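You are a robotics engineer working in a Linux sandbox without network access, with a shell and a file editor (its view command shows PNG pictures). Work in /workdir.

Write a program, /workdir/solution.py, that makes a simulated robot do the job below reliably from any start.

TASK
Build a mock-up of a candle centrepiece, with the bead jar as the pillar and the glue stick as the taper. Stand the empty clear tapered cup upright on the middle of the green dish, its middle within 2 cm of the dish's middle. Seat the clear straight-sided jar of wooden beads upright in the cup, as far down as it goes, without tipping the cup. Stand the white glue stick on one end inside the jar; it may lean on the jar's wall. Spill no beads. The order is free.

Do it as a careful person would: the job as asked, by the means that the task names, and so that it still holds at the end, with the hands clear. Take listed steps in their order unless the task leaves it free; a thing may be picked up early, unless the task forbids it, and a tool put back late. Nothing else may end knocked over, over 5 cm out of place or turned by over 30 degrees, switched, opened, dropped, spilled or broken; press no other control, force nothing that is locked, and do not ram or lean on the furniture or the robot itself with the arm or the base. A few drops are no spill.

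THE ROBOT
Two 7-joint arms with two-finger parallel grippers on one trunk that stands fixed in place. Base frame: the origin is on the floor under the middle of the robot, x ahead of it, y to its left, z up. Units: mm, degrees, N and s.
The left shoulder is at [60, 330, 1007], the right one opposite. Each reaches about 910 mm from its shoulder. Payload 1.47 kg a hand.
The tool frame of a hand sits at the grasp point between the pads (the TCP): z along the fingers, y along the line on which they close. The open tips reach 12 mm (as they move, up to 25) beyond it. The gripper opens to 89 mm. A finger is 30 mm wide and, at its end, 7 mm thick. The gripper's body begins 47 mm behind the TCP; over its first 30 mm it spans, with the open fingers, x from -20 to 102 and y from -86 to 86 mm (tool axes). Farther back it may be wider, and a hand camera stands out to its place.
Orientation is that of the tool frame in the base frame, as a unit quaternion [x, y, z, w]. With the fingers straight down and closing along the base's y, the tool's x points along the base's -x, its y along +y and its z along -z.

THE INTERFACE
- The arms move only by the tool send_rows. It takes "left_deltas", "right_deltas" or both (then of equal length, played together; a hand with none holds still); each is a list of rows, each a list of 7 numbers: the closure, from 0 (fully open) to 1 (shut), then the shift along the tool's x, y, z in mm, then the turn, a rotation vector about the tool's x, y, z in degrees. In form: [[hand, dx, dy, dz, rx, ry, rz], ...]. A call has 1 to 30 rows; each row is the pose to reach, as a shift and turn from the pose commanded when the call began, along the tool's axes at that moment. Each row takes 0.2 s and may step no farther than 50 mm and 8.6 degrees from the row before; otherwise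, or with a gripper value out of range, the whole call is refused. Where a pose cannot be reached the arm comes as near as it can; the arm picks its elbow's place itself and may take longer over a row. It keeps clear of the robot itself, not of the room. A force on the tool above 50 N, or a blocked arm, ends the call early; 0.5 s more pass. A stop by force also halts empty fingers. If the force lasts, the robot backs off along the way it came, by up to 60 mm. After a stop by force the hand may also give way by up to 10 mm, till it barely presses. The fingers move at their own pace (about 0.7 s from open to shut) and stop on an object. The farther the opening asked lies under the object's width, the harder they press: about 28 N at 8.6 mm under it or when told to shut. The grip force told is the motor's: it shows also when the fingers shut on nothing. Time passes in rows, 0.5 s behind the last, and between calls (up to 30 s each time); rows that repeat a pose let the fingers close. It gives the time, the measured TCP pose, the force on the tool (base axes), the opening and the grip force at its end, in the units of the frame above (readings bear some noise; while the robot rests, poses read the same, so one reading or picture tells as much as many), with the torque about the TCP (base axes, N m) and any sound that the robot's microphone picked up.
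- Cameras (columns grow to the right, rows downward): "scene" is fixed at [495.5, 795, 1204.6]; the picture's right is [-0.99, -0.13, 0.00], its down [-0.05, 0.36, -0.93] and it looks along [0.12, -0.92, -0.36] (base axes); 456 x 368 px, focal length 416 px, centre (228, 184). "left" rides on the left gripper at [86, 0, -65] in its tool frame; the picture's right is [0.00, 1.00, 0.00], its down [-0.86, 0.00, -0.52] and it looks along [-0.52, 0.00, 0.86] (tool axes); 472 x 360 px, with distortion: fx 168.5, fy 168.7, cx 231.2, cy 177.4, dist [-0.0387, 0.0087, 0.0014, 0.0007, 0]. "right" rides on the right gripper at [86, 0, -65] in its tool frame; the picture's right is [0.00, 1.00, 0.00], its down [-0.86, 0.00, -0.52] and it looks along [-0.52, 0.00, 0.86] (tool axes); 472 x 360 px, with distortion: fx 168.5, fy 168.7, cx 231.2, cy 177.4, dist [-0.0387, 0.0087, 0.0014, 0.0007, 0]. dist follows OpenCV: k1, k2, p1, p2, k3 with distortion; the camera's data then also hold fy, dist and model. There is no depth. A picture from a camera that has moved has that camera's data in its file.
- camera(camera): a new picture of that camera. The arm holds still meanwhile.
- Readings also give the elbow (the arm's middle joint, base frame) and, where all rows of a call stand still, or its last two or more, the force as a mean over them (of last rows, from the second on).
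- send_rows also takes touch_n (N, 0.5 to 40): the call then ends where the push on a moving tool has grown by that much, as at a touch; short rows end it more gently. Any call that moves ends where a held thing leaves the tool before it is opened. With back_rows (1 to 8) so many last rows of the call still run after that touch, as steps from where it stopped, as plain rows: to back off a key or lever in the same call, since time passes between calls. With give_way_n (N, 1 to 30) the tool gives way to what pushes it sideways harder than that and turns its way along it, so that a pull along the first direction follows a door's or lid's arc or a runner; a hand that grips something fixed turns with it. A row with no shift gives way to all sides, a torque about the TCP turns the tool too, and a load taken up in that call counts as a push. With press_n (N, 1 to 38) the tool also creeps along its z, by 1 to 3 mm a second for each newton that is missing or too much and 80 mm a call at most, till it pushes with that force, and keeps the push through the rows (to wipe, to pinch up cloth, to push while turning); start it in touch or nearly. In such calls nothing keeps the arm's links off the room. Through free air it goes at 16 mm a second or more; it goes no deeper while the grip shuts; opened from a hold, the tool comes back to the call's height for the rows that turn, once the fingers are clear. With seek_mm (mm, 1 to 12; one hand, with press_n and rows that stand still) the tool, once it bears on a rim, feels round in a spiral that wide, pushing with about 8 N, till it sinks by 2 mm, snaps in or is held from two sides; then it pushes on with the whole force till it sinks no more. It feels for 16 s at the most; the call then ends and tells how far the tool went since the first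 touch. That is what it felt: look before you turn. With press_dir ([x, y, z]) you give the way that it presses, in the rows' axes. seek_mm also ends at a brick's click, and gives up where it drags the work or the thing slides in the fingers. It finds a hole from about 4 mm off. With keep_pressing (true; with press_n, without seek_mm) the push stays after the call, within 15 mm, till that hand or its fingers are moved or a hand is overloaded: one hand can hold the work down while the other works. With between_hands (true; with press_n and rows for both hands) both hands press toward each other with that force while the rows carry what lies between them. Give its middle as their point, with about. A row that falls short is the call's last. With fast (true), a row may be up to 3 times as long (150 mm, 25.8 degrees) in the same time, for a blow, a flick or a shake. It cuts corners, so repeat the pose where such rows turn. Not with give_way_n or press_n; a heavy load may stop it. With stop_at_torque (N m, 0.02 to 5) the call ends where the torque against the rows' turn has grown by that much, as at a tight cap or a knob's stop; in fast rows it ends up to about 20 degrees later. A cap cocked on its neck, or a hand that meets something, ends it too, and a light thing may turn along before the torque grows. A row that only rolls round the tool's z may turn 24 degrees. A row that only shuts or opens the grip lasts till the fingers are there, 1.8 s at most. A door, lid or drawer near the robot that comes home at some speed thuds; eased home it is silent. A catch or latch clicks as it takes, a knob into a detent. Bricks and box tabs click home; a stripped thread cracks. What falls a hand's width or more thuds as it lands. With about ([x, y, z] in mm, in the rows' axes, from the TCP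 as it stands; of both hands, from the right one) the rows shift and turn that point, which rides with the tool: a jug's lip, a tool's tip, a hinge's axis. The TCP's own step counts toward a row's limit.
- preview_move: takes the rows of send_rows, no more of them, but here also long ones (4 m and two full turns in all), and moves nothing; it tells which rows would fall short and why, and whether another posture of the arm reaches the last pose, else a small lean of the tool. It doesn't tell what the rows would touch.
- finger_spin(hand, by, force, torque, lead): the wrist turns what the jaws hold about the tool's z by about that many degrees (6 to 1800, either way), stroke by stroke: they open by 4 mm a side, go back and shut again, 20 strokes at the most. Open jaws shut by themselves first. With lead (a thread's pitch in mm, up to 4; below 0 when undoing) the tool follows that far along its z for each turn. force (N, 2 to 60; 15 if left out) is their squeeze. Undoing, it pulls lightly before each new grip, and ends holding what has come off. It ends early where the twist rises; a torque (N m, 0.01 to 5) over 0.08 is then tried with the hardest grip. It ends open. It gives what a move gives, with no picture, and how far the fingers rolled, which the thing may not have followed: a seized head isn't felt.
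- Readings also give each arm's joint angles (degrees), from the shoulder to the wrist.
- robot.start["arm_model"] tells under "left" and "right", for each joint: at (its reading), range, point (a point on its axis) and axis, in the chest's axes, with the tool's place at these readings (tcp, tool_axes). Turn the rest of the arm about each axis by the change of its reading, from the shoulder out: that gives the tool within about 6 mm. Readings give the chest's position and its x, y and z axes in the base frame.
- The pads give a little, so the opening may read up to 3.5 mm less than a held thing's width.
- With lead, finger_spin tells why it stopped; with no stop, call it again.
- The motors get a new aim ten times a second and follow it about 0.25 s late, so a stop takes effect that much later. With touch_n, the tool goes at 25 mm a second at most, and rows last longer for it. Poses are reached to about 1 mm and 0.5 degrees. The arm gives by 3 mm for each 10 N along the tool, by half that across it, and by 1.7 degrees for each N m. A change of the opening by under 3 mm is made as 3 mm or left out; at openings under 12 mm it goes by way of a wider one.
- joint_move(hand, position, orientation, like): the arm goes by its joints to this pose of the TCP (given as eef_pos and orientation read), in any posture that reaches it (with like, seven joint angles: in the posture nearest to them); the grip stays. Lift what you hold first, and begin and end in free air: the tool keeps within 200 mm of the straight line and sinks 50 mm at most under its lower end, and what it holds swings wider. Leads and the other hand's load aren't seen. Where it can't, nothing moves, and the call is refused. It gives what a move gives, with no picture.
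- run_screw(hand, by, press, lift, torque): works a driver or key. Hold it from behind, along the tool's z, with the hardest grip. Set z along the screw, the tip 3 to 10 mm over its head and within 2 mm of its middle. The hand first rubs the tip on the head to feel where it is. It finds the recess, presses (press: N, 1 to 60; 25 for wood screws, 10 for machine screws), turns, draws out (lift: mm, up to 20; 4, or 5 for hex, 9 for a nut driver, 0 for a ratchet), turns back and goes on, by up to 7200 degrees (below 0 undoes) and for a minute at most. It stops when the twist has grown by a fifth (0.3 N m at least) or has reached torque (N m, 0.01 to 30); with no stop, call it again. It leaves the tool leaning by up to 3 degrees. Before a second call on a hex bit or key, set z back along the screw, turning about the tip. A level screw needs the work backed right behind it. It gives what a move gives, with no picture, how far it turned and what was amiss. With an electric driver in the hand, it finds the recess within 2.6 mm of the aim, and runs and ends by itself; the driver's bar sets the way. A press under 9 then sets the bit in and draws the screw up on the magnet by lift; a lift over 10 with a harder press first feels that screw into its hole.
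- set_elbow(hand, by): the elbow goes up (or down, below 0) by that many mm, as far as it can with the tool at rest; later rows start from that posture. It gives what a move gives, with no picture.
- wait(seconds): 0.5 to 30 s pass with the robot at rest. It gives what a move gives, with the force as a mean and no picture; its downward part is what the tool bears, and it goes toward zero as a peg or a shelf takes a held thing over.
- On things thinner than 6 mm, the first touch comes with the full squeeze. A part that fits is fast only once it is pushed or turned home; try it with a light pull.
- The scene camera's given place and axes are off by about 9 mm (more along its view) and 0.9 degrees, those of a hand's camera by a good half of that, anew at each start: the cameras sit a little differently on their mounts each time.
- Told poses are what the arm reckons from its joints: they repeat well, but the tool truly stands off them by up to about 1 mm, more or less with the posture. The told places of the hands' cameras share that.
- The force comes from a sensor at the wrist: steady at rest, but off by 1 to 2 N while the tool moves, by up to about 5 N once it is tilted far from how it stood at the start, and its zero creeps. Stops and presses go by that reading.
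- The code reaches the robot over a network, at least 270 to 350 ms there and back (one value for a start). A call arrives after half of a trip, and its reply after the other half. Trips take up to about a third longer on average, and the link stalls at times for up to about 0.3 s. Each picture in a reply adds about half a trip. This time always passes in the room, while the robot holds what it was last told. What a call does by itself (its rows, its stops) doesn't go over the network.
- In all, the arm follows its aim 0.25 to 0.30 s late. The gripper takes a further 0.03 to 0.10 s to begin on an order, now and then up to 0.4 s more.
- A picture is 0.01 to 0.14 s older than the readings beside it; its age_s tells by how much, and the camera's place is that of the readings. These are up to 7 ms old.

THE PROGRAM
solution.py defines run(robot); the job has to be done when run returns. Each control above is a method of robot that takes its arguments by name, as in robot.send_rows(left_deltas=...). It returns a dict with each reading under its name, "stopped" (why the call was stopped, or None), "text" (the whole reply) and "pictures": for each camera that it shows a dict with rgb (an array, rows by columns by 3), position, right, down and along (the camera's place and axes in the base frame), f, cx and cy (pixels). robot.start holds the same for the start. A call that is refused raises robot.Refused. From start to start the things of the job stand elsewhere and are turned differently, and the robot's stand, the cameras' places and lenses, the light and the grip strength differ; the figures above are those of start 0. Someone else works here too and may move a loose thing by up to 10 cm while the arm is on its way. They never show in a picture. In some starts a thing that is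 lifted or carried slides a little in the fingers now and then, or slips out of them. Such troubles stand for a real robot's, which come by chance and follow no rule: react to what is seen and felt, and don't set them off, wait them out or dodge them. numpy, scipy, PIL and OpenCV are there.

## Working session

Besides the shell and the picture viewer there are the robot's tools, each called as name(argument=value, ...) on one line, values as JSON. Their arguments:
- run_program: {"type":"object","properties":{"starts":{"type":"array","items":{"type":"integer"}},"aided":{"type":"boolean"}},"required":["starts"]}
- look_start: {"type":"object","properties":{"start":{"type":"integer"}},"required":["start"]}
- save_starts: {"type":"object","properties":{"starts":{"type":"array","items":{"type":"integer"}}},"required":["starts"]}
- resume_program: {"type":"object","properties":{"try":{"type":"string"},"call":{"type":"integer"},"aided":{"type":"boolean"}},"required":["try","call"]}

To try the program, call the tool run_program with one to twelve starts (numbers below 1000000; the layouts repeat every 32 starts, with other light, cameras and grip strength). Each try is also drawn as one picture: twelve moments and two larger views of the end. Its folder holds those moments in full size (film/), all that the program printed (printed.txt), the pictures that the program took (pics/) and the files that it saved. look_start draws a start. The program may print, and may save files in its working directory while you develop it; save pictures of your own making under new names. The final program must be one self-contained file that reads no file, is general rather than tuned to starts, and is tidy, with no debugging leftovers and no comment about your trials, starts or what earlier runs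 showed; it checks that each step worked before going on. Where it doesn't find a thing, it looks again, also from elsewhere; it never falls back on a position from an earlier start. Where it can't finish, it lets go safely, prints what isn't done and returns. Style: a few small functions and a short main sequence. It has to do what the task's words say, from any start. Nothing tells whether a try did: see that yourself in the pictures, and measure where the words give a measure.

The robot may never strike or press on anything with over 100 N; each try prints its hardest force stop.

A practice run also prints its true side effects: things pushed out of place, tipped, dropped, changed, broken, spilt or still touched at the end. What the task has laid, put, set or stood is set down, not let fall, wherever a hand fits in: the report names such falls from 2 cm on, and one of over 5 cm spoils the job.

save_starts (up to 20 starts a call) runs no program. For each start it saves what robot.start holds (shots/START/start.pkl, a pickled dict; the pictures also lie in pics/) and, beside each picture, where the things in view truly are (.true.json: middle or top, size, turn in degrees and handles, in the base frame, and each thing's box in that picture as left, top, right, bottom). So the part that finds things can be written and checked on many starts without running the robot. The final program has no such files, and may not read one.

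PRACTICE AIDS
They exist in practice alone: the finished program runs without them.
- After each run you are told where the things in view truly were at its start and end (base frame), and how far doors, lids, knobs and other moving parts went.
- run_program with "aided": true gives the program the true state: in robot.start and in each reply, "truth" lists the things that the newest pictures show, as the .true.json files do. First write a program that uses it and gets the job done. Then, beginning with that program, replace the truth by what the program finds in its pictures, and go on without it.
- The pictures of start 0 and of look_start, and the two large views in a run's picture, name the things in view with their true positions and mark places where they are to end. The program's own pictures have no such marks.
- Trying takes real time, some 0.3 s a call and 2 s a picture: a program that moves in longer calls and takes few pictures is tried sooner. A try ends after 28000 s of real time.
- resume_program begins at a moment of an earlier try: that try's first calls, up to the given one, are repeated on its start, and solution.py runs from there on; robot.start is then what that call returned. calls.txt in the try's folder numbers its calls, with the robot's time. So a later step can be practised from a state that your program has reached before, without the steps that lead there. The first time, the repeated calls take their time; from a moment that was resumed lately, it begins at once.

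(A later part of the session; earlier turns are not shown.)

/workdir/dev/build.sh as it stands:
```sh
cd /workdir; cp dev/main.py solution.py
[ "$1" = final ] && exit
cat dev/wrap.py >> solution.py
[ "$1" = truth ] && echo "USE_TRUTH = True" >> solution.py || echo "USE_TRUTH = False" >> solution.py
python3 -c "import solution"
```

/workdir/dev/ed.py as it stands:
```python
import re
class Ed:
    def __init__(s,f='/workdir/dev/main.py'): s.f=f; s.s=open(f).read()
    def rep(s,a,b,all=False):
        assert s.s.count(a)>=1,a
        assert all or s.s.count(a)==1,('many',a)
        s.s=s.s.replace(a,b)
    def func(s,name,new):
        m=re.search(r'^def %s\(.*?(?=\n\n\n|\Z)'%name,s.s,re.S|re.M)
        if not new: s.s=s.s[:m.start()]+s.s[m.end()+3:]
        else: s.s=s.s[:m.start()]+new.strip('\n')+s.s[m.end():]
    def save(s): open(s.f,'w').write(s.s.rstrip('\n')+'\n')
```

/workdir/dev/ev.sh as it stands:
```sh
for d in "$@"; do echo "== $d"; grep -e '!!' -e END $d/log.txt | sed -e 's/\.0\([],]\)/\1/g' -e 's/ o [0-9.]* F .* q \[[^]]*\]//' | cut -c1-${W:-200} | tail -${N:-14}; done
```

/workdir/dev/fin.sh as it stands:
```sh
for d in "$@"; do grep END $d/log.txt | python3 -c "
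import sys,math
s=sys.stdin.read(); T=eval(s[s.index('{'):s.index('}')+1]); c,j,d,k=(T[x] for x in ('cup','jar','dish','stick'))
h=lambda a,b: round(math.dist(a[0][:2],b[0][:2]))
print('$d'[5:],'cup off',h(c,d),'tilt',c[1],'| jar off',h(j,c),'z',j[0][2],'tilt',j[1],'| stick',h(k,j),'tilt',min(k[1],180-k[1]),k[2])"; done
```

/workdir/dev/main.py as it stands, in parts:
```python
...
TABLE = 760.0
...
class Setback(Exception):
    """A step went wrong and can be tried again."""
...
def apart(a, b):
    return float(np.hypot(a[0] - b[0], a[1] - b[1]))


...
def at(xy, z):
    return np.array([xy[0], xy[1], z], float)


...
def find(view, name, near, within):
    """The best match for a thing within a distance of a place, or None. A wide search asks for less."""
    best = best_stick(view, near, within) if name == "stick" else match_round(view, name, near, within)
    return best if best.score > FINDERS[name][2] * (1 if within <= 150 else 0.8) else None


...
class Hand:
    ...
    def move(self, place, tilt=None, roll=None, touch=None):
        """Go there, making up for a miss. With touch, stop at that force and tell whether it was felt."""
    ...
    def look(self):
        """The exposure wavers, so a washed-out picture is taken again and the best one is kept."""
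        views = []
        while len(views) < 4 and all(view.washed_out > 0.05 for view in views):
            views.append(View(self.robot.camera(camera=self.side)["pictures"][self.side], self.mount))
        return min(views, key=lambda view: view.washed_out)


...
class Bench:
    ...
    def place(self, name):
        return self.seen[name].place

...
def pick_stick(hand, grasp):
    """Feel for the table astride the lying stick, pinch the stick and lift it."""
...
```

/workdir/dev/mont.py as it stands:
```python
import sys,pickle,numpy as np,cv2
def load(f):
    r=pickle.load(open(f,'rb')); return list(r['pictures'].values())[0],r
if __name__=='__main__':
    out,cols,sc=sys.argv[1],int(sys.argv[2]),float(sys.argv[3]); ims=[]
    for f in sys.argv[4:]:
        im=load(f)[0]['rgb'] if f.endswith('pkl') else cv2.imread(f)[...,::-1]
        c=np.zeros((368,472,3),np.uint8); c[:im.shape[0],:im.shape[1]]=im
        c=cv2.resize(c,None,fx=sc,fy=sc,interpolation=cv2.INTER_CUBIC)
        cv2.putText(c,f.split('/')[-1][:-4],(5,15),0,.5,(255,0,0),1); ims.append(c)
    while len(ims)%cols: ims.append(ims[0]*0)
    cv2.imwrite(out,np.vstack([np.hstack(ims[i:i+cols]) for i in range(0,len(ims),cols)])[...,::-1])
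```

```bash
cd /workdir; bash dev/fin.sh runs/022_*; N=10 W=175 bash dev/ev.sh runs/022_* | grep -v END
```

```text
022_start45 cup off 4 tilt 0 | jar off 1 z 842.0 tilt 0 | stick 18 tilt 17 [809.0, 909.0]
022_start46 cup off 3 tilt 0 | jar off 0 z 843.0 tilt 0 | stick 15 tilt 21 [809.0, 908.0]
022_start47 cup off 1 tilt 0 | jar off 1 z 843.0 tilt 0 | stick 18 tilt 16 [810.0, 910.0]
022_start48 cup off 1 tilt 0 | jar off 0 z 843.0 tilt 0 | stick 17 tilt 17 [810.0, 910.0]
022_start49 cup off 2 tilt 0 | jar off 0 z 843.0 tilt 0 | stick 17 tilt 18 [810.0, 910.0]
022_start51 cup off 4 tilt 0 | jar off 0 z 843.0 tilt 1 | stick 16 tilt 18 [809.0, 909.0]
022_start53 cup off 1 tilt 0 | jar off 1 z 843.0 tilt 0 | stick 16 tilt 19 [810.0, 909.0]
022_start54 cup off 0 tilt 0 | jar off 0 z 843.0 tilt 0 | stick 16 tilt 19 [809.0, 908.0]
022_start55 cup off 6 tilt 0 | jar off 1 z 843.0 tilt 2 | stick 9 tilt 28 [812.0, 906.0]
022_start56 cup off 3 tilt 0 | jar off 0 z 843.0 tilt 1 | stick 15 tilt 20 [810.0, 910.0]
022_start57 cup off 3 tilt 0 | jar off 0 z 843.0 tilt 1 | stick 15 tilt 23 [809.0, 906.0]
022_start58 cup off 2 tilt 0 | jar off 0 z 843.0 tilt 0 | stick 16 tilt 18 [810.0, 908.0]
== runs/022_start45
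== runs/022_start46
== runs/022_start47
 129.4 #57 r move/carry/jar_into_cup [ 748.5 -200.9  893.5] stopped in row 10 (right hand): the held thing left the tool; the comm rel [-68.1  54.7  59.9] tilt 0 !!SLID jar [-
 129.4 !!PRINT Trying again: the jar slipped out of the fingers.
 206.7 !!MOVED stick [630, -250, 765] -> [626, -251, 766] tilt 90 yaw 0.0 -10.0 jaws/grip/pick_stick
== runs/022_start48
== runs/022_start49
== runs/022_start51
  96.0 #44 l move/carry/cup_onto_dish [695.3 268.1 882.5]  rel [-17.5  -0.2  21.4] tilt 2 !!SLID cup [ 3.2  0.1 -0.1]
 134.2 !!PRINT Trying again: the jar slipped out of the fingers.
 345.2 #167 l move/stand_stick/bring_stick [681.1  47.3 840.4] stopped in row 1 (left hand): the held thing left the tool; the comman rel [-36.3   1.7  74.5] tilt 90 !!SLID st
 345.2 !!PRINT Trying again: the stick slipped out of the fingers.
== runs/022_start53
  79.9 !!MOVED cup [704, 28, 805] -> [733, -38, 805] tilt 0 yaw 176.0 177.0 move/look_over/pick_round
  79.9 !!MOVED cup [733, -38, 805] -> [741, -55, 805] tilt 0 yaw 177.0 177.0 look_over/pick_round/bring_round
== runs/022_start54
  79.0 !!MOVED cup [673, 27, 805] -> [623, 10, 805] tilt 0 yaw 177.0 178.0 move/look_over/pick_round
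== runs/022_start55
 172.9 !!MOVED stick [630, -200, 765] -> [636, -133, 766] tilt 90 yaw 0.0 180.0 move/pick_stick/bring_stick
 177.6 !!MOVED stick [636, -133, 766] -> [630, -133, 766] tilt 90 yaw 180.0 177.0 jaws/grip/pick_stick
 190.7     droop 27.0 true -179.7 len 23.3 !!WRONG
 199.4 !!MOVED cup [740, 161, 809] -> [734, 160, 809] tilt 0 yaw -5.0 -7.0 jaws/stand_stick/bring_stick
 199.4 !!MOVED jar [740, 161, 843] -> [733, 159, 843] tilt 2 yaw -128.0 -129.0 jaws/stand_stick/bring_stick
== runs/022_start56
== runs/022_start57
 124.1 !!PRINT Trying again: the jar slipped out of the fingers.
 200.3 #95 l move/carry/jar_into_cup [686.7 116.2 893.2] stopped in row 7 (left hand): the held thing left the tool; the comman rel [-43.2  43.4  84.4] tilt 0 !!SLID jar [-14.
 200.3 !!PRINT Trying again: the jar slipped out of the fingers.
 223.4 !!PRINT Trying again: the jar slipped out of the fingers.
 318.4 #162 r move/lay_stick/bring_stick [669.6 -46.6 840.4] stopped in row 21 (right hand): the held thing left the tool; the comm rel [-34.5   2.2  74.4] tilt 90 !!SLID stic
 318.4 !!PRINT Trying again: the stick slipped out of the fingers.
== runs/022_start58
  79.1 !!MOVED cup [722, -56, 805] -> [784, -81, 805] tilt 0 yaw 116.0 118.0 move/look_over/pick_round
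 187.9 #89 r move/stand_stick/bring_stick [669.  -27.3 875. ] stopped in row 15 (right hand): the held thing left the tool; the comm rel [-70.9  -1.   92.2] tilt 90 !!SLID sti
 187.9 !!PRINT Trying again: the stick slipped out of the fingers.
```

```bash
cd /workdir && cp dev/main.py dev/main_022.py && python3 - <<'E'
import sys; sys.path.insert(0,'dev')
from ed import Ed
e=Ed()
e.rep('''def pick_stick(hand, grasp):
    """Feel for the table astride the lying stick, pinch the stick and lift it."""''','''def pick_stick(bench, hand, grasp):
    """After a last look from close by, feel for the table astride the stick, pinch the stick and lift it."""''')
e.rep('''    hand.move(at(grasp.place, TABLE + 45))
''','''    hand.move(at(grasp.place, TABLE + 45))
    sighting = find(hand.look(), "stick", bench.place("stick"), 110)
    if sighting and apart(sighting.place, bench.place("stick")) > 15:
        raise Setback("the stick has moved")
''')
e.rep('    pick_stick(hand, grasp)\n','    pick_stick(bench, hand, grasp)\n')
e.save()
E
bash dev/build.sh dev; grep -n -e pick_stick -e 'pic .*follow' runs/022_start55/log.txt | tail -12 | cut -c1-120
```

```text
93: 157.1 #68 pic 17_r_locate.follow
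97: 161.1 #70 pic 18_r_locate.follow
99: 168.9 #71 r move/pick_stick/bring_stick [ 629.9 -153.8  959.7] o 88.8 F [-0.1, -0.1, -0.2] q [-10  30  36  84 -18  7
100: 170.8 #72 r jaws/pick_stick/bring_stick [ 630.1 -154.   959.8] o 33.6 F [-0.2, -0.2, -0.2] q [-10  30  36  84 -18  
101: 172.9 !!MOVED stick [630.0, -200.0, 765.0] -> [636.0, -133.0, 766.0] tilt 90 yaw 0.0 180.0 move/pick_stick/bring_st
102: 172.9 #73 r move/pick_stick/bring_stick [ 629.9 -154.3  804.8] o 33.6 F [0.1, 0.0, 0.1] q [ -8  39  31  95 -24  52 
103: 174.9 #74 r move/pick_stick/bring_stick [ 629.7 -154.6  785. ] o 33.6 F [-0.2, -0.2, 0.6] q [ -7  41  30  96 -25  5
104: 176.1 #75 r move/pick_stick/bring_stick [ 630.4 -153.4  785.8] o 33.6 F [-0.2, 0.0, 0.0] q [ -8  41  30  95 -25  50
105: 177.6 !!MOVED stick [636.0, -133.0, 766.0] -> [630.0, -133.0, 766.0] tilt 90 yaw 180.0 177.0 jaws/grip/pick_stick
106: 177.6 #76 r jaws/grip/pick_stick [ 630.4 -153.3  785.9] o 10.7 F [-0.3, 0.0, 0.3] q [ -8  41  30  95 -25  50 -56]  
107: 179.1 #77 r move/lift_to/pick_stick [ 630.2 -154.   840.4] o 10.7 F [-0.2, -0.2, -0.4] q [ -9  36  32  94 -22  56 -
121: 204.7 #88 pic 20_r_locate.follow
```

run_program(starts=[55,60,61,62,63,33], aided=true)

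```text
start 55: the program ran to its end; ended at 219 s after 96 calls; force stops 0; side effects: none; picture: runs/023_start55/film.png
truly, at the start (base frame, mm): rinsing cup middle [763.0, -64.0, 805.0], turned -21.0 degrees; green dish middle [737.0, 161.0, 773.0], turned 78.0 degrees; bead jar middle [694.0, -264.0, 803.0], turned -158.0 degrees; glue stick middle [630.0, -200.0, 765.0], turned 0.0 degrees
truly, at the end (base frame, mm): rinsing cup middle [739.0, 162.0, 809.0], turned -6.0 degrees; green dish middle [737.0, 161.0, 773.0], turned 78.0 degrees; bead jar middle [739.0, 162.0, 843.0], turned -127.0 degrees; glue stick middle [722.0, 160.0, 859.0], turned 29.0 degrees
The centrepiece is built.

start 60: the program ran to its end; ended at 230 s after 109 calls; force stops 0; side effects: none; picture: runs/023_start60/film.png
truly, at the start (base frame, mm): rinsing cup middle [770.0, -112.0, 805.0], turned 46.0 degrees; green dish middle [702.0, 133.0, 773.0], turned 47.0 degrees; bead jar middle [669.0, -374.0, 803.0], turned -178.0 degrees; glue stick middle [680.0, -250.0, 765.0], turned 0.0 degrees
truly, at the end (base frame, mm): rinsing cup middle [705.0, 133.0, 809.0], turned 63.0 degrees; green dish middle [702.0, 133.0, 773.0], turned 47.0 degrees; bead jar middle [705.0, 134.0, 843.0], turned -138.0 degrees; glue stick middle [704.0, 149.0, 859.0], turned 35.0 degrees
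The centrepiece is built.

start 61: the program ran to its end; ended at 335 s after 142 calls; force stops 0; side effects: none; picture: runs/023_start61/film.png
truly, at the start (base frame, mm): rinsing cup middle [764.0, -159.0, 805.0], turned 81.0 degrees; green dish middle [748.0, 317.0, 773.0], turned 46.0 degrees; bead jar middle [685.0, -13.0, 803.0], turned -79.0 degrees; glue stick middle [680.0, -200.0, 765.0], turned 0.0 degrees
truly, at the end (base frame, mm): rinsing cup middle [748.0, 315.0, 809.0], turned 119.0 degrees; green dish middle [748.0, 317.0, 773.0], turned 46.0 degrees; bead jar middle [748.0, 315.0, 843.0], turned -64.0 degrees; glue stick middle [755.0, 300.0, 858.0], turned 24.0 degrees
The centrepiece is built.

start 62: the program ran to its end; ended at 506 s after 233 calls; force stops 0; side effects: none; picture: runs/023_start62/film.png
truly, at the start (base frame, mm): rinsing cup middle [785.0, 21.0, 805.0], turned -177.0 degrees; green dish middle [680.0, 265.0, 773.0], turned 79.0 degrees; bead jar middle [868.0, -117.0, 803.0], turned 141.0 degrees; glue stick middle [680.0, -200.0, 765.0], turned 0.0 degrees
truly, at the end (base frame, mm): rinsing cup middle [682.0, 268.0, 809.0], turned -160.0 degrees; green dish middle [680.0, 265.0, 773.0], turned 79.0 degrees; bead jar middle [682.0, 268.0, 843.0], turned 151.0 degrees; glue stick middle [696.0, 259.0, 859.0], turned 180.0 degrees
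The centrepiece is built.

start 63: the program ran to its end; ended at 315 s after 138 calls; force stops 0; side effects: none; picture: runs/023_start63/film.png
truly, at the start (base frame, mm): rinsing cup middle [742.0, 198.0, 805.0], turned 66.0 degrees; green dish middle [712.0, 330.0, 773.0], turned 3.0 degrees; bead jar middle [751.0, -344.0, 803.0], turned -168.0 degrees; glue stick middle [630.0, -200.0, 765.0], turned 0.0 degrees
truly, at the end (base frame, mm): rinsing cup middle [713.0, 330.0, 809.0], turned 77.0 degrees; green dish middle [712.0, 330.0, 773.0], turned 3.0 degrees; bead jar middle [713.0, 330.0, 843.0], turned -120.0 degrees; glue stick middle [697.0, 333.0, 859.0], turned -27.0 degrees
The centrepiece is built.

start 33: the program ran to its end; ended at 913 s after 412 calls; force stops 0; side effects: none; picture: runs/023_start33/film.png
truly, at the start (base frame, mm): rinsing cup middle [683.0, -75.0, 805.0], turned -84.0 degrees; green dish middle [776.0, 236.0, 773.0], turned 24.0 degrees; bead jar middle [870.0, -329.0, 803.0], turned -4.0 degrees; glue stick middle [680.0, -200.0, 765.0], turned 0.0 degrees
truly, at the end (base frame, mm): rinsing cup middle [777.0, 236.0, 809.0], turned -59.0 degrees; green dish middle [776.0, 236.0, 773.0], turned 24.0 degrees; bead jar middle [777.0, 236.0, 843.0], turned 41.0 degrees; glue stick middle [785.0, 220.0, 859.0], turned -120.0 degrees
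The centrepiece is built.
```

```bash
cd /workdir && bash dev/fin.sh runs/023_*; N=10 W=175 bash dev/ev.sh runs/023_* | grep -v END; grep -h -A1 'pic.*pick_stick' runs/023_*/log.txt | grep find | cut -c1-120; python3 dev/mont.py /tmp/a.png 4 0.9 $(ls runs/023_*/*pick_stick.pkl | head -12)
```

```text
023_start33 cup off 1 tilt 0 | jar off 0 z 843.0 tilt 1 | stick 18 tilt 15 [809.0, 909.0]
023_start55 cup off 2 tilt 0 | jar off 0 z 843.0 tilt 1 | stick 17 tilt 19 [809.0, 909.0]
023_start60 cup off 3 tilt 0 | jar off 1 z 843.0 tilt 1 | stick 15 tilt 22 [810.0, 908.0]
023_start61 cup off 2 tilt 0 | jar off 0 z 843.0 tilt 0 | stick 17 tilt 19 [809.0, 908.0]
023_start62 cup off 4 tilt 0 | jar off 0 z 843.0 tilt 0 | stick 17 tilt 21 [810.0, 908.0]
023_start63 cup off 1 tilt 0 | jar off 0 z 843.0 tilt 0 | stick 16 tilt 19 [810.0, 908.0]
== runs/023_start33
 456.1 #204 l move/stand_stick/bring_stick [717.3  69.1 871.9] stopped in row 19 (left hand): the held thing left the tool; the comma rel [-63.3  24.4 109.4] tilt 90 !!SLID st
 456.1 !!PRINT Trying again: the stick slipped out of the fingers.
 564.6 #253 l move/stand_stick/bring_stick [717.2  69.1 871.5] stopped in row 19 (left hand): the held thing left the tool; the comma rel [-46.8  27.3 112.9] tilt 90 !!SLID st
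 564.6 !!PRINT Trying again: the stick slipped out of the fingers.
 565.9 !!MOVED stick [735, 4, 766] -> [740, 2, 766] tilt 90 yaw -21.0 -21.0 jaws/clear_hand/build
 658.7 #300 l move/stand_stick/bring_stick [717.3  40.7 860.3] stopped in row 13 (left hand): the held thing left the tool; the comma rel [-44.3  -2.   91.9] tilt 90 !!SLID st
 658.7 !!PRINT Trying again: the stick slipped out of the fingers.
 769.5 #348 l move/stand_stick/bring_stick [720.6  71.5 874.2] stopped in row 19 (left hand): the held thing left the tool; the comma rel [-58.9   9.8 106.5] tilt 90 !!SLID st
 769.5 !!PRINT Trying again: the stick slipped out of the fingers.
== runs/023_start55
  76.5 !!MOVED cup [763, -64, 805] -> [725, -7, 805] tilt 0 yaw -21.0 -19.0 move/look_over/pick_round
== runs/023_start60
  74.1 !!MOVED cup [770, -112, 805] -> [710, -89, 805] tilt 0 yaw 46.0 48.0 move/look_over/pick_round
== runs/023_start61
 229.5     find stick w110: None !!MISSED
== runs/023_start62
 136.8 #60 r move/carry/bring_round [720.3   0.1 893.2]  rel [-30.    0.4  33.9] tilt 3 !!SLID jar [-1.1  0.7  2.2]
 253.8 !!PRINT Trying again: the stick slipped out of the fingers.
 317.2 #142 r move/lay_stick/bring_stick [685.  -46.4 786.3]  rel [-47.3   0.1  21.5] tilt 90 !!SLID stick [ -5.    0.5 -21.3]
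 379.4 #171 l move/stand_stick/bring_stick [695.7  64.9 858.9] stopped in row 14 (left hand): the held thing left the tool; the comma rel [-39.5   3.7  94.8] tilt 90 !!SLID st
 379.4 !!PRINT Trying again: the stick slipped out of the fingers.
 429.9 #198 l move/stand_stick/bring_stick [740.7  94.9 884.1] stopped in row 4 (left hand): the held thing left the tool; the comman rel [-60.5  -2.5 105.4] tilt 90 !!SLID st
 429.9 !!PRINT Trying again: the stick slipped out of the fingers.
== runs/023_start63
 228.1 !!MOVED stick [630, -200, 765] -> [622, -111, 766] tilt 90 yaw 0.0 0.0 move/pick_stick/bring_stick
 228.1 !!PRINT Trying again: the stick has moved.
 221.6     find stick w110: ([551.5, -219.2], 0, 0.82) err [-128.5  -19.2] !!WRONG
 271.8     find stick w110: None !!MISSED
 331.6     find stick w110: ([683.0, -3.0], 90, 0.98) err [-2. -4.]
 390.4     find stick w110: ([709.6, 27.1], 66, 1.03) err [1.6 3.1]
 444.0     find stick w110: ([680.7, -6.2], 92, 1.0) err [-3.3 -3.2]
 502.7     find stick w110: ([723.4, -1.0], 77, 0.97) err [0.4 4. ]
 552.9     find stick w110: ([680.0, -4.1], 90, 1.01) err [-3.  -4.1]
 600.4     find stick w110: ([738.8, 1.7], 69, 0.78) err [-1.2 -0.3]
 647.3     find stick w110: ([673.1, -24.4], 68, 1.01) err [-2.9 -0.4]
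 705.6     find stick w110: ([701.4, 0.4], 51, 0.96) err [-2.6 -3.6]
 757.5     find stick w110: ([681.9, -2.9], 90, 1.02) err [-3.1 -3.9]
 818.7     find stick w110: ([722.0, 15.3], 57, 0.97) err [2.  1.3]
 869.6     find stick w110: ([682.2, -1.9], 91, 0.97) err [-2.8 -3.9]
 177.1     find stick w110: ([630.6, -203.5], 91, 0.69) err [ 0.6 -3.5]
 180.7     find stick w110: ([680.2, -253.6], 92, 0.7) err [ 0.2 -3.6]
 229.5     find stick w110: None !!MISSED
 290.4     find stick w110: ([683.7, -4.9], 90, 0.99) err [-0.3 -5.9]
 246.2     find stick w110: ([679.4, -203.6], 91, 0.84) err [-0.6 -3.6]
 295.4     find stick w110: ([679.0, -190.8], 90, 0.79) err [ 0.  -1.8]
 366.1     find stick w110: ([685.0, -2.1], 90, 1.0) err [ 0.  -3.1]
 414.1     find stick w110: ([695.2, 17.4], 74, 1.05) err [-2.8 -3.6]
 461.5     find stick w110: ([740.6, 70.1], 39, 0.91) err [1.6 4.1]
 228.1     find stick w110: ([621.6, -113.9], 91, 0.91) err [-0.4 -2.9]
 270.8     find stick w110: ([622.8, -111.9], 92, 0.98) err [ 0.8 -0.9]
```

View /tmp/a.png

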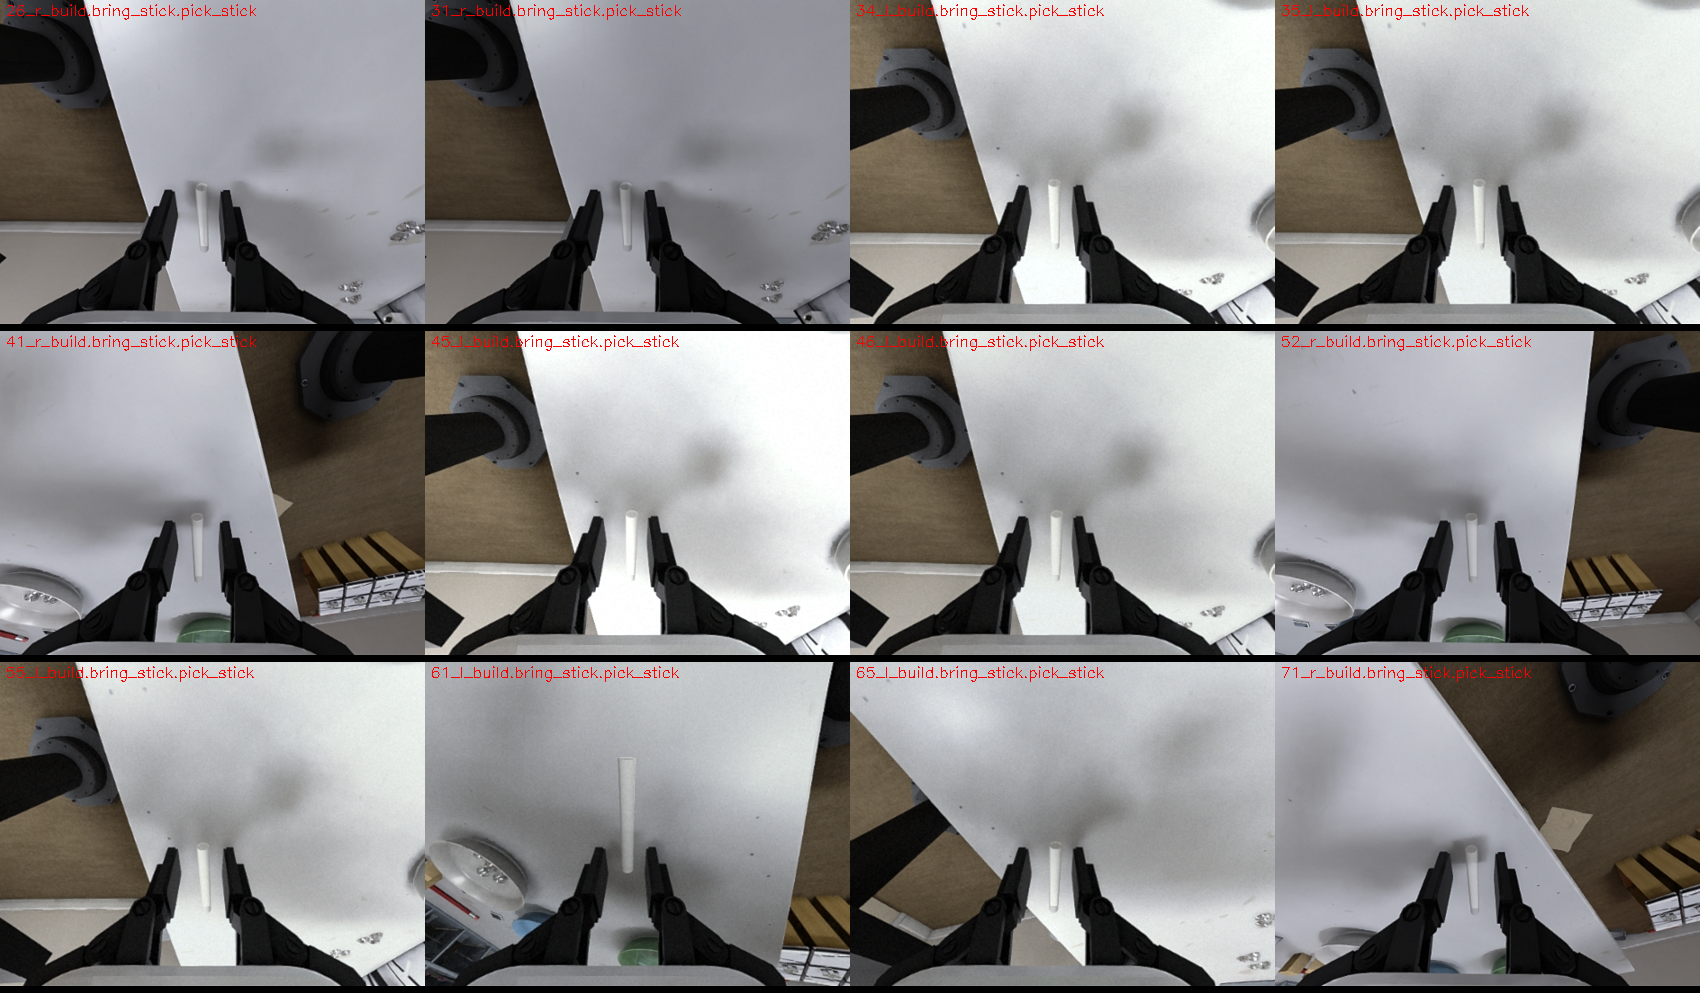

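```bash
cd /workdir && wc -l dev/main.py && sed -n 1,330p dev/main.py
```

```text
935 dev/main.py
"""Candle centrepiece: the cup on the green dish, the bead jar in the cup, the glue stick in the jar.

Things are found in top views made from the hand cameras' pictures. The program
looks at the dish, does the next missing step and looks again. What no hand can
take all the way is passed on by way of a free spot on the table.
Units: mm, degrees, N; base frame.
"""
from collections import namedtuple
from contextlib import suppress

import cv2
import numpy as np
from scipy.ndimage import map_coordinates, median_filter
from scipy.optimize import least_squares
from scipy.spatial.transform import Rotation

STEPS = ("cup", "jar", "stick")
UP = np.array([0.0, 0.0, 1.0])
TABLE = 760.0
TABLE_FRONT = 490           # the table begins no nearer than this
SHOULDER = {"left": np.array([60.0, 330.0]), "right": np.array([60.0, -330.0])}
SHOULDER_HEIGHT = 1007
ARM, WRIST = 640, (76, 247)     # shoulder to wrist at most; the wrist from the TCP, across and along the tool
OPEN = 88.8
SLANT = 45                  # lean of the hand from straight down, for looking and for round things
REACH, REACH_DOWN = 850, 710    # from the shoulder, with the hand slanted and straight down
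CLEAR = TABLE + 200         # the empty hand passes over everything at this height

Round = namedtuple("Round", "radius height grasp_height width")
ROUND = {"dish": Round(63.6, 25, None, None), "cup": Round(42.0, 90, 75, 82.5), "jar": Round(34.1, 85, 85, 67.0)}
IN_DISH, IN_CUP = TABLE + 4, TABLE + 39     # heights of the feet of the cup and the jar when in place
STICK_LENGTH, STICK_WIDTH = 100, 11
STICK_TO_TCP = 46           # from the held stick's middle, along it
STICK_GRIP = np.array([-4.0, 0.0, 21.0])    # where the pads pinch it, in the tool's axes
FINGER_HALF = 15
# Heights of the TCP and how far it stays short of a thing, for a look at it.
# The white stick shows best in the hand's shadow.
ROUND_LOOKS = ((CLEAR, 45), (CLEAR, 10))
STICK_LOOKS = ((TABLE + 170, -25), (CLEAR, 45), (CLEAR, -10))

Sighting = namedtuple("Sighting", "place yaw score")
Grasp = namedtuple("Grasp", "place tilt roll")


class Setback(Exception):
    """A step went wrong and can be tried again."""


class Stuck(Exception):
    """The job cannot be finished."""


def apart(a, b):
    return float(np.hypot(a[0] - b[0], a[1] - b[1]))


def heading(degrees):
    return np.array([np.cos(np.radians(degrees)), np.sin(np.radians(degrees))])


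def wrap(degrees):
    return (degrees + 180) % 360 - 180


def at(xy, z):
    return np.array([xy[0], xy[1], z], float)


# ---------------------------------------------------------------- seeing

class View:
    """A hand camera's picture; mount is the camera's shift and turn from its told place."""

    def __init__(self, picture, mount):
        self.picture = picture
        self.rgb = picture["rgb"].astype(np.float32)
        self.washed_out = (self.rgb.min(2) > 245).mean()
        colours = np.log(cv2.blur(self.rgb[:240], (5, 5)).reshape(-1, 3) + 10)
        usable = colours[colours.max(1) < np.log(255)]
        self.table_colour = np.median(usable[usable.mean(1) >= np.median(usable.mean(1))], axis=0)
        self.remount(mount)

    def remount(self, mount):
        told = np.array([self.picture[k] for k in ("right", "down", "along")]).T
        self.place = self.picture["position"] + told @ mount[:3]
        self.axes = told @ Rotation.from_rotvec(mount[3:], degrees=True).as_matrix()
        return self

    def pixels(self, points):
        lens = self.picture
        q = (points - self.place) @ self.axes
        x, y = (np.clip(q[..., i] / np.maximum(q[..., 2], 1), -2, 2) for i in (0, 1))
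        k1, k2, p1, p2 = lens["dist"][:4]
        r = x * x + y * y
        gain = 1 + k1 * r + k2 * r * r
        u = lens["f"] * (x * gain + 2 * p1 * x * y + p2 * (r + 2 * x * x)) + lens["cx"]
        v = lens["fy"] * (y * gain + 2 * p2 * x * y + p1 * (r + 2 * y * y)) + lens["cy"]
        return np.stack([u, v], -1)

    def colours(self, points):
        """Log colours, against the table's, seen at a 2-D array of points; black outside the picture."""
        uv = self.pixels(points).astype(np.float32)
        return np.log(np.maximum(cv2.remap(self.rgb, uv, None, cv2.INTER_CUBIC), 0) + 10) - self.table_colour

    def top(self, grid, z):
        """The picture as seen from straight above, for what lies at height z."""
        return self.colours(np.dstack([grid, np.full(grid.shape[:2], z)]))


def square(centre, half, step, yaw=0):
    """A grid of places round a centre; its first axis runs along yaw."""
    line = np.arange(-int(half / step), int(half / step) + 1) * step
    return centre + line[:, None, None] * heading(yaw) + line[None, :, None] * heading(yaw + 90)


def blur(image, sigma):
    return cv2.GaussianBlur(image, (0, 0), sigma)


def ring_mean(image, inner, outer):
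    """At each pixel, the mean of the image between two radii."""
    r = np.hypot(*np.mgrid[-int(outer):int(outer) + 1, -int(outer):int(outer) + 1])
    kernel = ((r >= inner) & (r <= outer)).astype(np.float32)
    return cv2.filter2D(image.astype(np.float32), -1, kernel / kernel.sum())


def rim_score(shade, radius, step, enough, hidden=None):
    """At each pixel, the share of a circle along which an edge runs, best with the lighter side outward."""
    shown = np.ones(shade.shape) if hidden is None else 1.0 - cv2.dilate(hidden.astype(np.uint8), np.ones((5, 5)))
    dx, dy = np.gradient(blur(shade, 1.0), step)
    gain = shown / np.maximum(np.hypot(dx, dy), enough)
    dx, dy = dx * gain, dy * gain
    n = int(radius / step) + 3
    x, y = np.mgrid[-n:n + 1, -n:n + 1]
    band, angle = np.exp(-(np.hypot(x, y) - radius / step) ** 2), np.arctan2(y, x)
    terms = [(dx, np.cos(angle)), (dy, np.sin(angle)),
             (dx * dx - dy * dy, np.cos(2 * angle)), (2 * dx * dy, np.sin(2 * angle))]
    found = sum(cv2.filter2D(image, -1, band * wave) for image, wave in terms) / 2
    return found / np.maximum(cv2.filter2D(shown, -1, band), 0.75 * band.sum())


def greenness(top):
    return top[..., 1] - np.maximum(top[..., 0], top[..., 2])


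def dish_score(view, grid, step, foot):
    green = greenness(view.top(grid, foot + ROUND["dish"].height))
    rim = rim_score(-green, ROUND["dish"].radius, step, 0.015)
    return rim * np.minimum(ring_mean(green > 0.07, 0, 60 / step) / 0.3, 1)


def cup_score(view, grid, step, foot):
    """The cup is a disc a little greener than the table round it; the outline of a dish is not its rim."""
    top = view.top(grid, foot + ROUND["cup"].height)
    tint = blur(top[..., 1] - top[..., 0], 1.0)
    coloured = tint > 0.11
    outline = cv2.morphologyEx(coloured.astype(np.uint8), cv2.MORPH_GRADIENT, np.ones((3, 3))) > 0
    rim = rim_score(top[..., :2].mean(2), ROUND["cup"].radius, step, 0.008, outline | (top.mean(2) < -1.1))
    if foot > TABLE:
        return rim
    bare = bare_table(top, step)
    inside, outside = (ring_mean(tint * bare, a / step, b / step) / (ring_mean(bare, a / step, b / step) + 0.01)
                       for a, b in ((0, 38), (46, 62)))
    return rim * (0.8 + 0.2 * np.clip((inside - outside) / 0.015, -1, 1)) * (1 - 0.8 * ring_mean(~bare, 0, 38 / step))


def bead_score(view, grid, step, foot):
    """The beads are a brown, speckled disc with little brown round it."""
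    top = view.top(grid, foot + 15)
    brown = np.clip((top[..., 0] - top[..., 2] - 0.15) / 0.15, 0, 1)
    grey = top.mean(2)
    speckle = np.minimum(np.abs(blur(grey, 1 / step) - blur(grey, 4 / step)) / 0.04, 1)
    speckled = np.minimum(ring_mean(speckle, 0, 20 / step) / 0.6, 1)
    return ring_mean(brown, 0, 27 / step) * speckled - ring_mean(brown, 55 / step, 65 / step) / 2


def jar_score(view, grid, step, foot):
    grey = view.top(grid, foot + ROUND["jar"].height).mean(2)
    rim = rim_score(grey, ROUND["jar"].radius, step, 0.008, grey < -1.1)
    return 0.6 * bead_score(view, grid, step, foot) + 0.4 * rim


def nest_score(view, grid, step, foot):
    """From straight above, the jar in the cup is a disc of beads and their mirror images, on green."""
    top = view.top(grid, foot + ROUND["jar"].height)
    brown = np.clip((top[..., 0] - top[..., 1]) / 0.05, 0, 1)
    return ring_mean(brown, 0, 32 / step) - ring_mean(brown, 33 / step, 40 / step)


FINDERS = {     # score, height of the foot, least score
    "dish": (dish_score, TABLE, 0.5), "cup": (cup_score, TABLE, 0.55), "jar": (jar_score, TABLE, 0.72),
    "cup on dish": (cup_score, IN_DISH, 0.4), "jar in cup": (nest_score, IN_CUP, 0.45), "stick": (None, TABLE, 0.62)}


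def match_round(view, name, near, within):
    rate, foot, _ = FINDERS[name]
    step = 1.0 if within <= 150 else 2.0
    grid = square(near, within + 70, step)
    score = rate(view, grid, step, foot)
    away = np.linalg.norm(grid - near, axis=2)
    i, j = np.unravel_index(np.where(away <= within, score - 0.1 * away / max(within, 12), -1).argmax(), score.shape)
    around = score[i - 1:i + 2, j - 1:j + 2]
    weight = np.maximum(around - around.mean(), 1e-9)[..., None]
    return Sighting((grid[i - 1:i + 2, j - 1:j + 2] * weight).sum((0, 1)) / weight.sum(), 0, score[i, j])


def bare_table(top, step):
    """Where a top view shows nothing but the white table."""
    top = blur(top, 2 / step)
    return (top.mean(2) > -0.6) & (np.ptp(top, axis=2) < 0.13)


def match_stick(view, near, within, yaw, step):
    """The stick is a light strip between two faint but sharp edges, with bare table on either side.
    Where it lies along the table's edge, only its inner side shows, as a dark line."""
    def aside(image, mm):
        return np.roll(image, round(mm / step), 1)

    def lengthwise(image):
        return cv2.blur(image.astype(np.float32), (3, int(70 / step)))

    def side(sign, enough, margin):
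        """The share of the stick's length along which an edge runs, less what runs on beyond its ends."""
        edge = np.clip(sign * slope / enough, -1, 1) * cv2.erode(bare, np.ones((3, 5)))
        along = np.abs(np.arange(-int(margin / step), int(margin / step) + 1) * step)
        line = cv2.filter2D(edge, -1, np.where(along <= STICK_LENGTH / 2, step, -step)[:, None] / STICK_LENGTH)
        return np.maximum(aside(line, sign * 3.2), aside(line, sign * 5.2))

    grid = square(near, within + 85, step, yaw)
    top = view.top(grid, TABLE + STICK_WIDTH / 2)
    bare = bare_table(top, step).astype(np.uint8)
    floor = lengthwise((top.mean(2) < -0.6) & (top[..., 0] - top[..., 2] > 0.2)) > 0.5
    grey = cv2.GaussianBlur(top.mean(2), (0, 0), 0.7, sigmaY=2 / step)
    slope = np.gradient(grey, step, axis=1)
    slope -= median_filter(slope * bare, (1, int(12 / step) * 2 + 1))
    grain = blur(np.minimum(np.abs(slope), 0.01), 20 / step)
    beyond = round(11 / step)
    uneven = sum(np.abs(np.roll(grey, beyond, axis) - np.roll(grey, -beyond, axis)) for axis in (0, 1))
    rise, fall = (side(sign, 0.001 + 2 * grain, 64) for sign in (1, -1))
    score = (rise + fall) / 4 + np.minimum(rise, fall) / 2 - 3 * np.maximum(lengthwise(np.minimum(uneven, 0.4)) - 0.09, 0)
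    for sign in (1, -1):
        at_edge = aside(floor, -18 * sign) & aside(floor, -36 * sign) & (aside(lengthwise(bare), -4 * sign) > 0.6)
        dark_line = np.minimum(side(sign, 0.005, 70), aside(side(-sign, 0.005, 70), 11 * sign))
        score = np.maximum(score, dark_line * at_edge)
    score = blur(score, 0.7)
    score[(np.linalg.norm(grid - near, axis=2) > within) | (grid[..., 0] < TABLE_FRONT)] = -1
    best = np.unravel_index(score.argmax(), score.shape)
    return Sighting(grid[best], yaw, score[best])


def stick_middle(view, stick):
    """Go by whichever end shows sharply; the other may be washed out or hidden."""
    top = view.top(square(stick.place, 100, 1.0, stick.yaw), TABLE + STICK_WIDTH / 2)
    slope = np.gradient(blur(top.mean(2), 0.7), axis=1)[:, 88:113]
    bare = cv2.erode(bare_table(top, 1.0).astype(np.uint8), np.ones((7, 7)))[:, 88:113]
    slope = (slope - np.median(slope * bare, axis=1, keepdims=True)) * bare
    section = np.median(slope[60:141], axis=0)
    shown = np.clip(slope @ section / (section @ section + 1e-9), 0, 2)
    past_end = np.abs(np.arange(-60, 61)) - STICK_LENGTH / 2
    fit = np.convolve(shown, np.select([past_end > 0, past_end > -10], [-1, 1], 0.2), "valid")
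    return stick.place + (fit.argmax() - len(fit) // 2) * heading(stick.yaw)


def best_stick(view, near, within):
    best = max((match_stick(view, near, within, yaw, 2.0) for yaw in range(0, 180, 5)), key=lambda s: s.score)
    best = max((match_stick(view, best.place, 12, best.yaw + d, 1.0) for d in range(-4, 5)), key=lambda s: s.score)
    return best._replace(place=stick_middle(view, best))


def find(view, name, near, within):
    """The best match for a thing within a distance of a place, or None. A wide search asks for less."""
    best = best_stick(view, near, within) if name == "stick" else match_round(view, name, near, within)
    return best if best.score > FINDERS[name][2] * (1 if within <= 150 else 0.8) else None


def dish_astray(view, dish):
    """Whether a patch of green shows beside the place where the dish stood."""
    grid = square(dish, 170, 2.0)
    green = greenness(view.top(grid, TABLE + 15)) > 0.07
    return ring_mean(green & (np.linalg.norm(grid - dish, axis=2) > 75), 0, 6).max() > 0.85


def bead_pattern(view, xy, foot, yaw, half):
    top = np.exp(view.top(square(xy, half, 1.0, yaw), foot + 18))
    return blur(np.maximum(top[..., 0] - top[..., 1:].max(2), 0).astype(np.float32), 1.0)


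def rim_ahead(view, hand, sunk):
    """How far the middle of the held jar's rim is ahead of the TCP, from the rim's far side."""
    yaw, shifts = hand.yaw(), np.arange(-12, 12.1, 0.5)
    arc = hand.place[:2] + ROUND["jar"].radius * heading(yaw + np.arange(-45, 46, 3)).T
    grey = view.top(arc + shifts[:, None, None] * heading(yaw), hand.place[2] - sunk).mean(2)
    edge = np.tanh(np.gradient(blur(grey, 1.0), axis=0) / 0.03).mean(1)
    return shifts[edge.argmax()]


def bead_template(view, hand):
    """How the beads lie in the jar that has just been gripped."""
    middle = hand.place[:2] + rim_ahead(view, hand, 0) * heading(hand.yaw())
    return bead_pattern(view, middle, TABLE, hand.yaw(), 24)


def jar_in_hand(view, hand, beads):
    """How far the held jar's foot is ahead of the TCP, how far it has sunk, and how it leans outward."""
    def match(sunk):
        foot = hand.place[2] - sunk - ROUND["jar"].grasp_height
        seen = bead_pattern(view, hand.place[:2], foot, hand.yaw(), len(beads) // 2 + 12)
        return cv2.matchTemplate(seen, beads, cv2.TM_CCOEFF_NORMED)[:, 9:-9].max(1)

    sunk = max(range(-2, 21, 2), key=lambda sunk: match(sunk).max())
    if match(sunk).max() < 0.4:
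        return rim_ahead(view, hand, 0), 0, 0
    ahead = match(sunk).argmax() - 12
    return ahead, sunk, np.degrees(np.arctan2(ahead + 1 - rim_ahead(view, hand, sunk), ROUND["jar"].height - 18))


def stick_droop(view, hand, about=0):
    """How far the held stick has swung toward the tool's z, from where its free end hides the dish."""
    angles = about + np.arange(36.0)
    ends = Rotation.from_euler("y", angles[:, None], degrees=True).apply([9 - STICK_LENGTH, 0, -STICK_WIDTH / 2])
    points = (STICK_GRIP + ends)[:, None] + np.linspace((0, -4, 0), (0, 4, 0), 9)
    colours = view.colours(hand.place + points @ hand.attitude.as_matrix().T)
    plain = np.clip((0.14 - np.ptp(colours, axis=2)) / 0.05, -1, 1)
    no_finger = colours.max(2) > np.where(plain > 0, -0.6, -1.2)
    white = (plain * no_finger).sum(1) / np.maximum(no_finger.sum(1), 3)
    return angles[np.cumsum(white[::-1])[::-1].argmax()]


def stick_in_jar(view, jar):
    """Whether a colourless patch as wide as the stick shows among the beads."""
```

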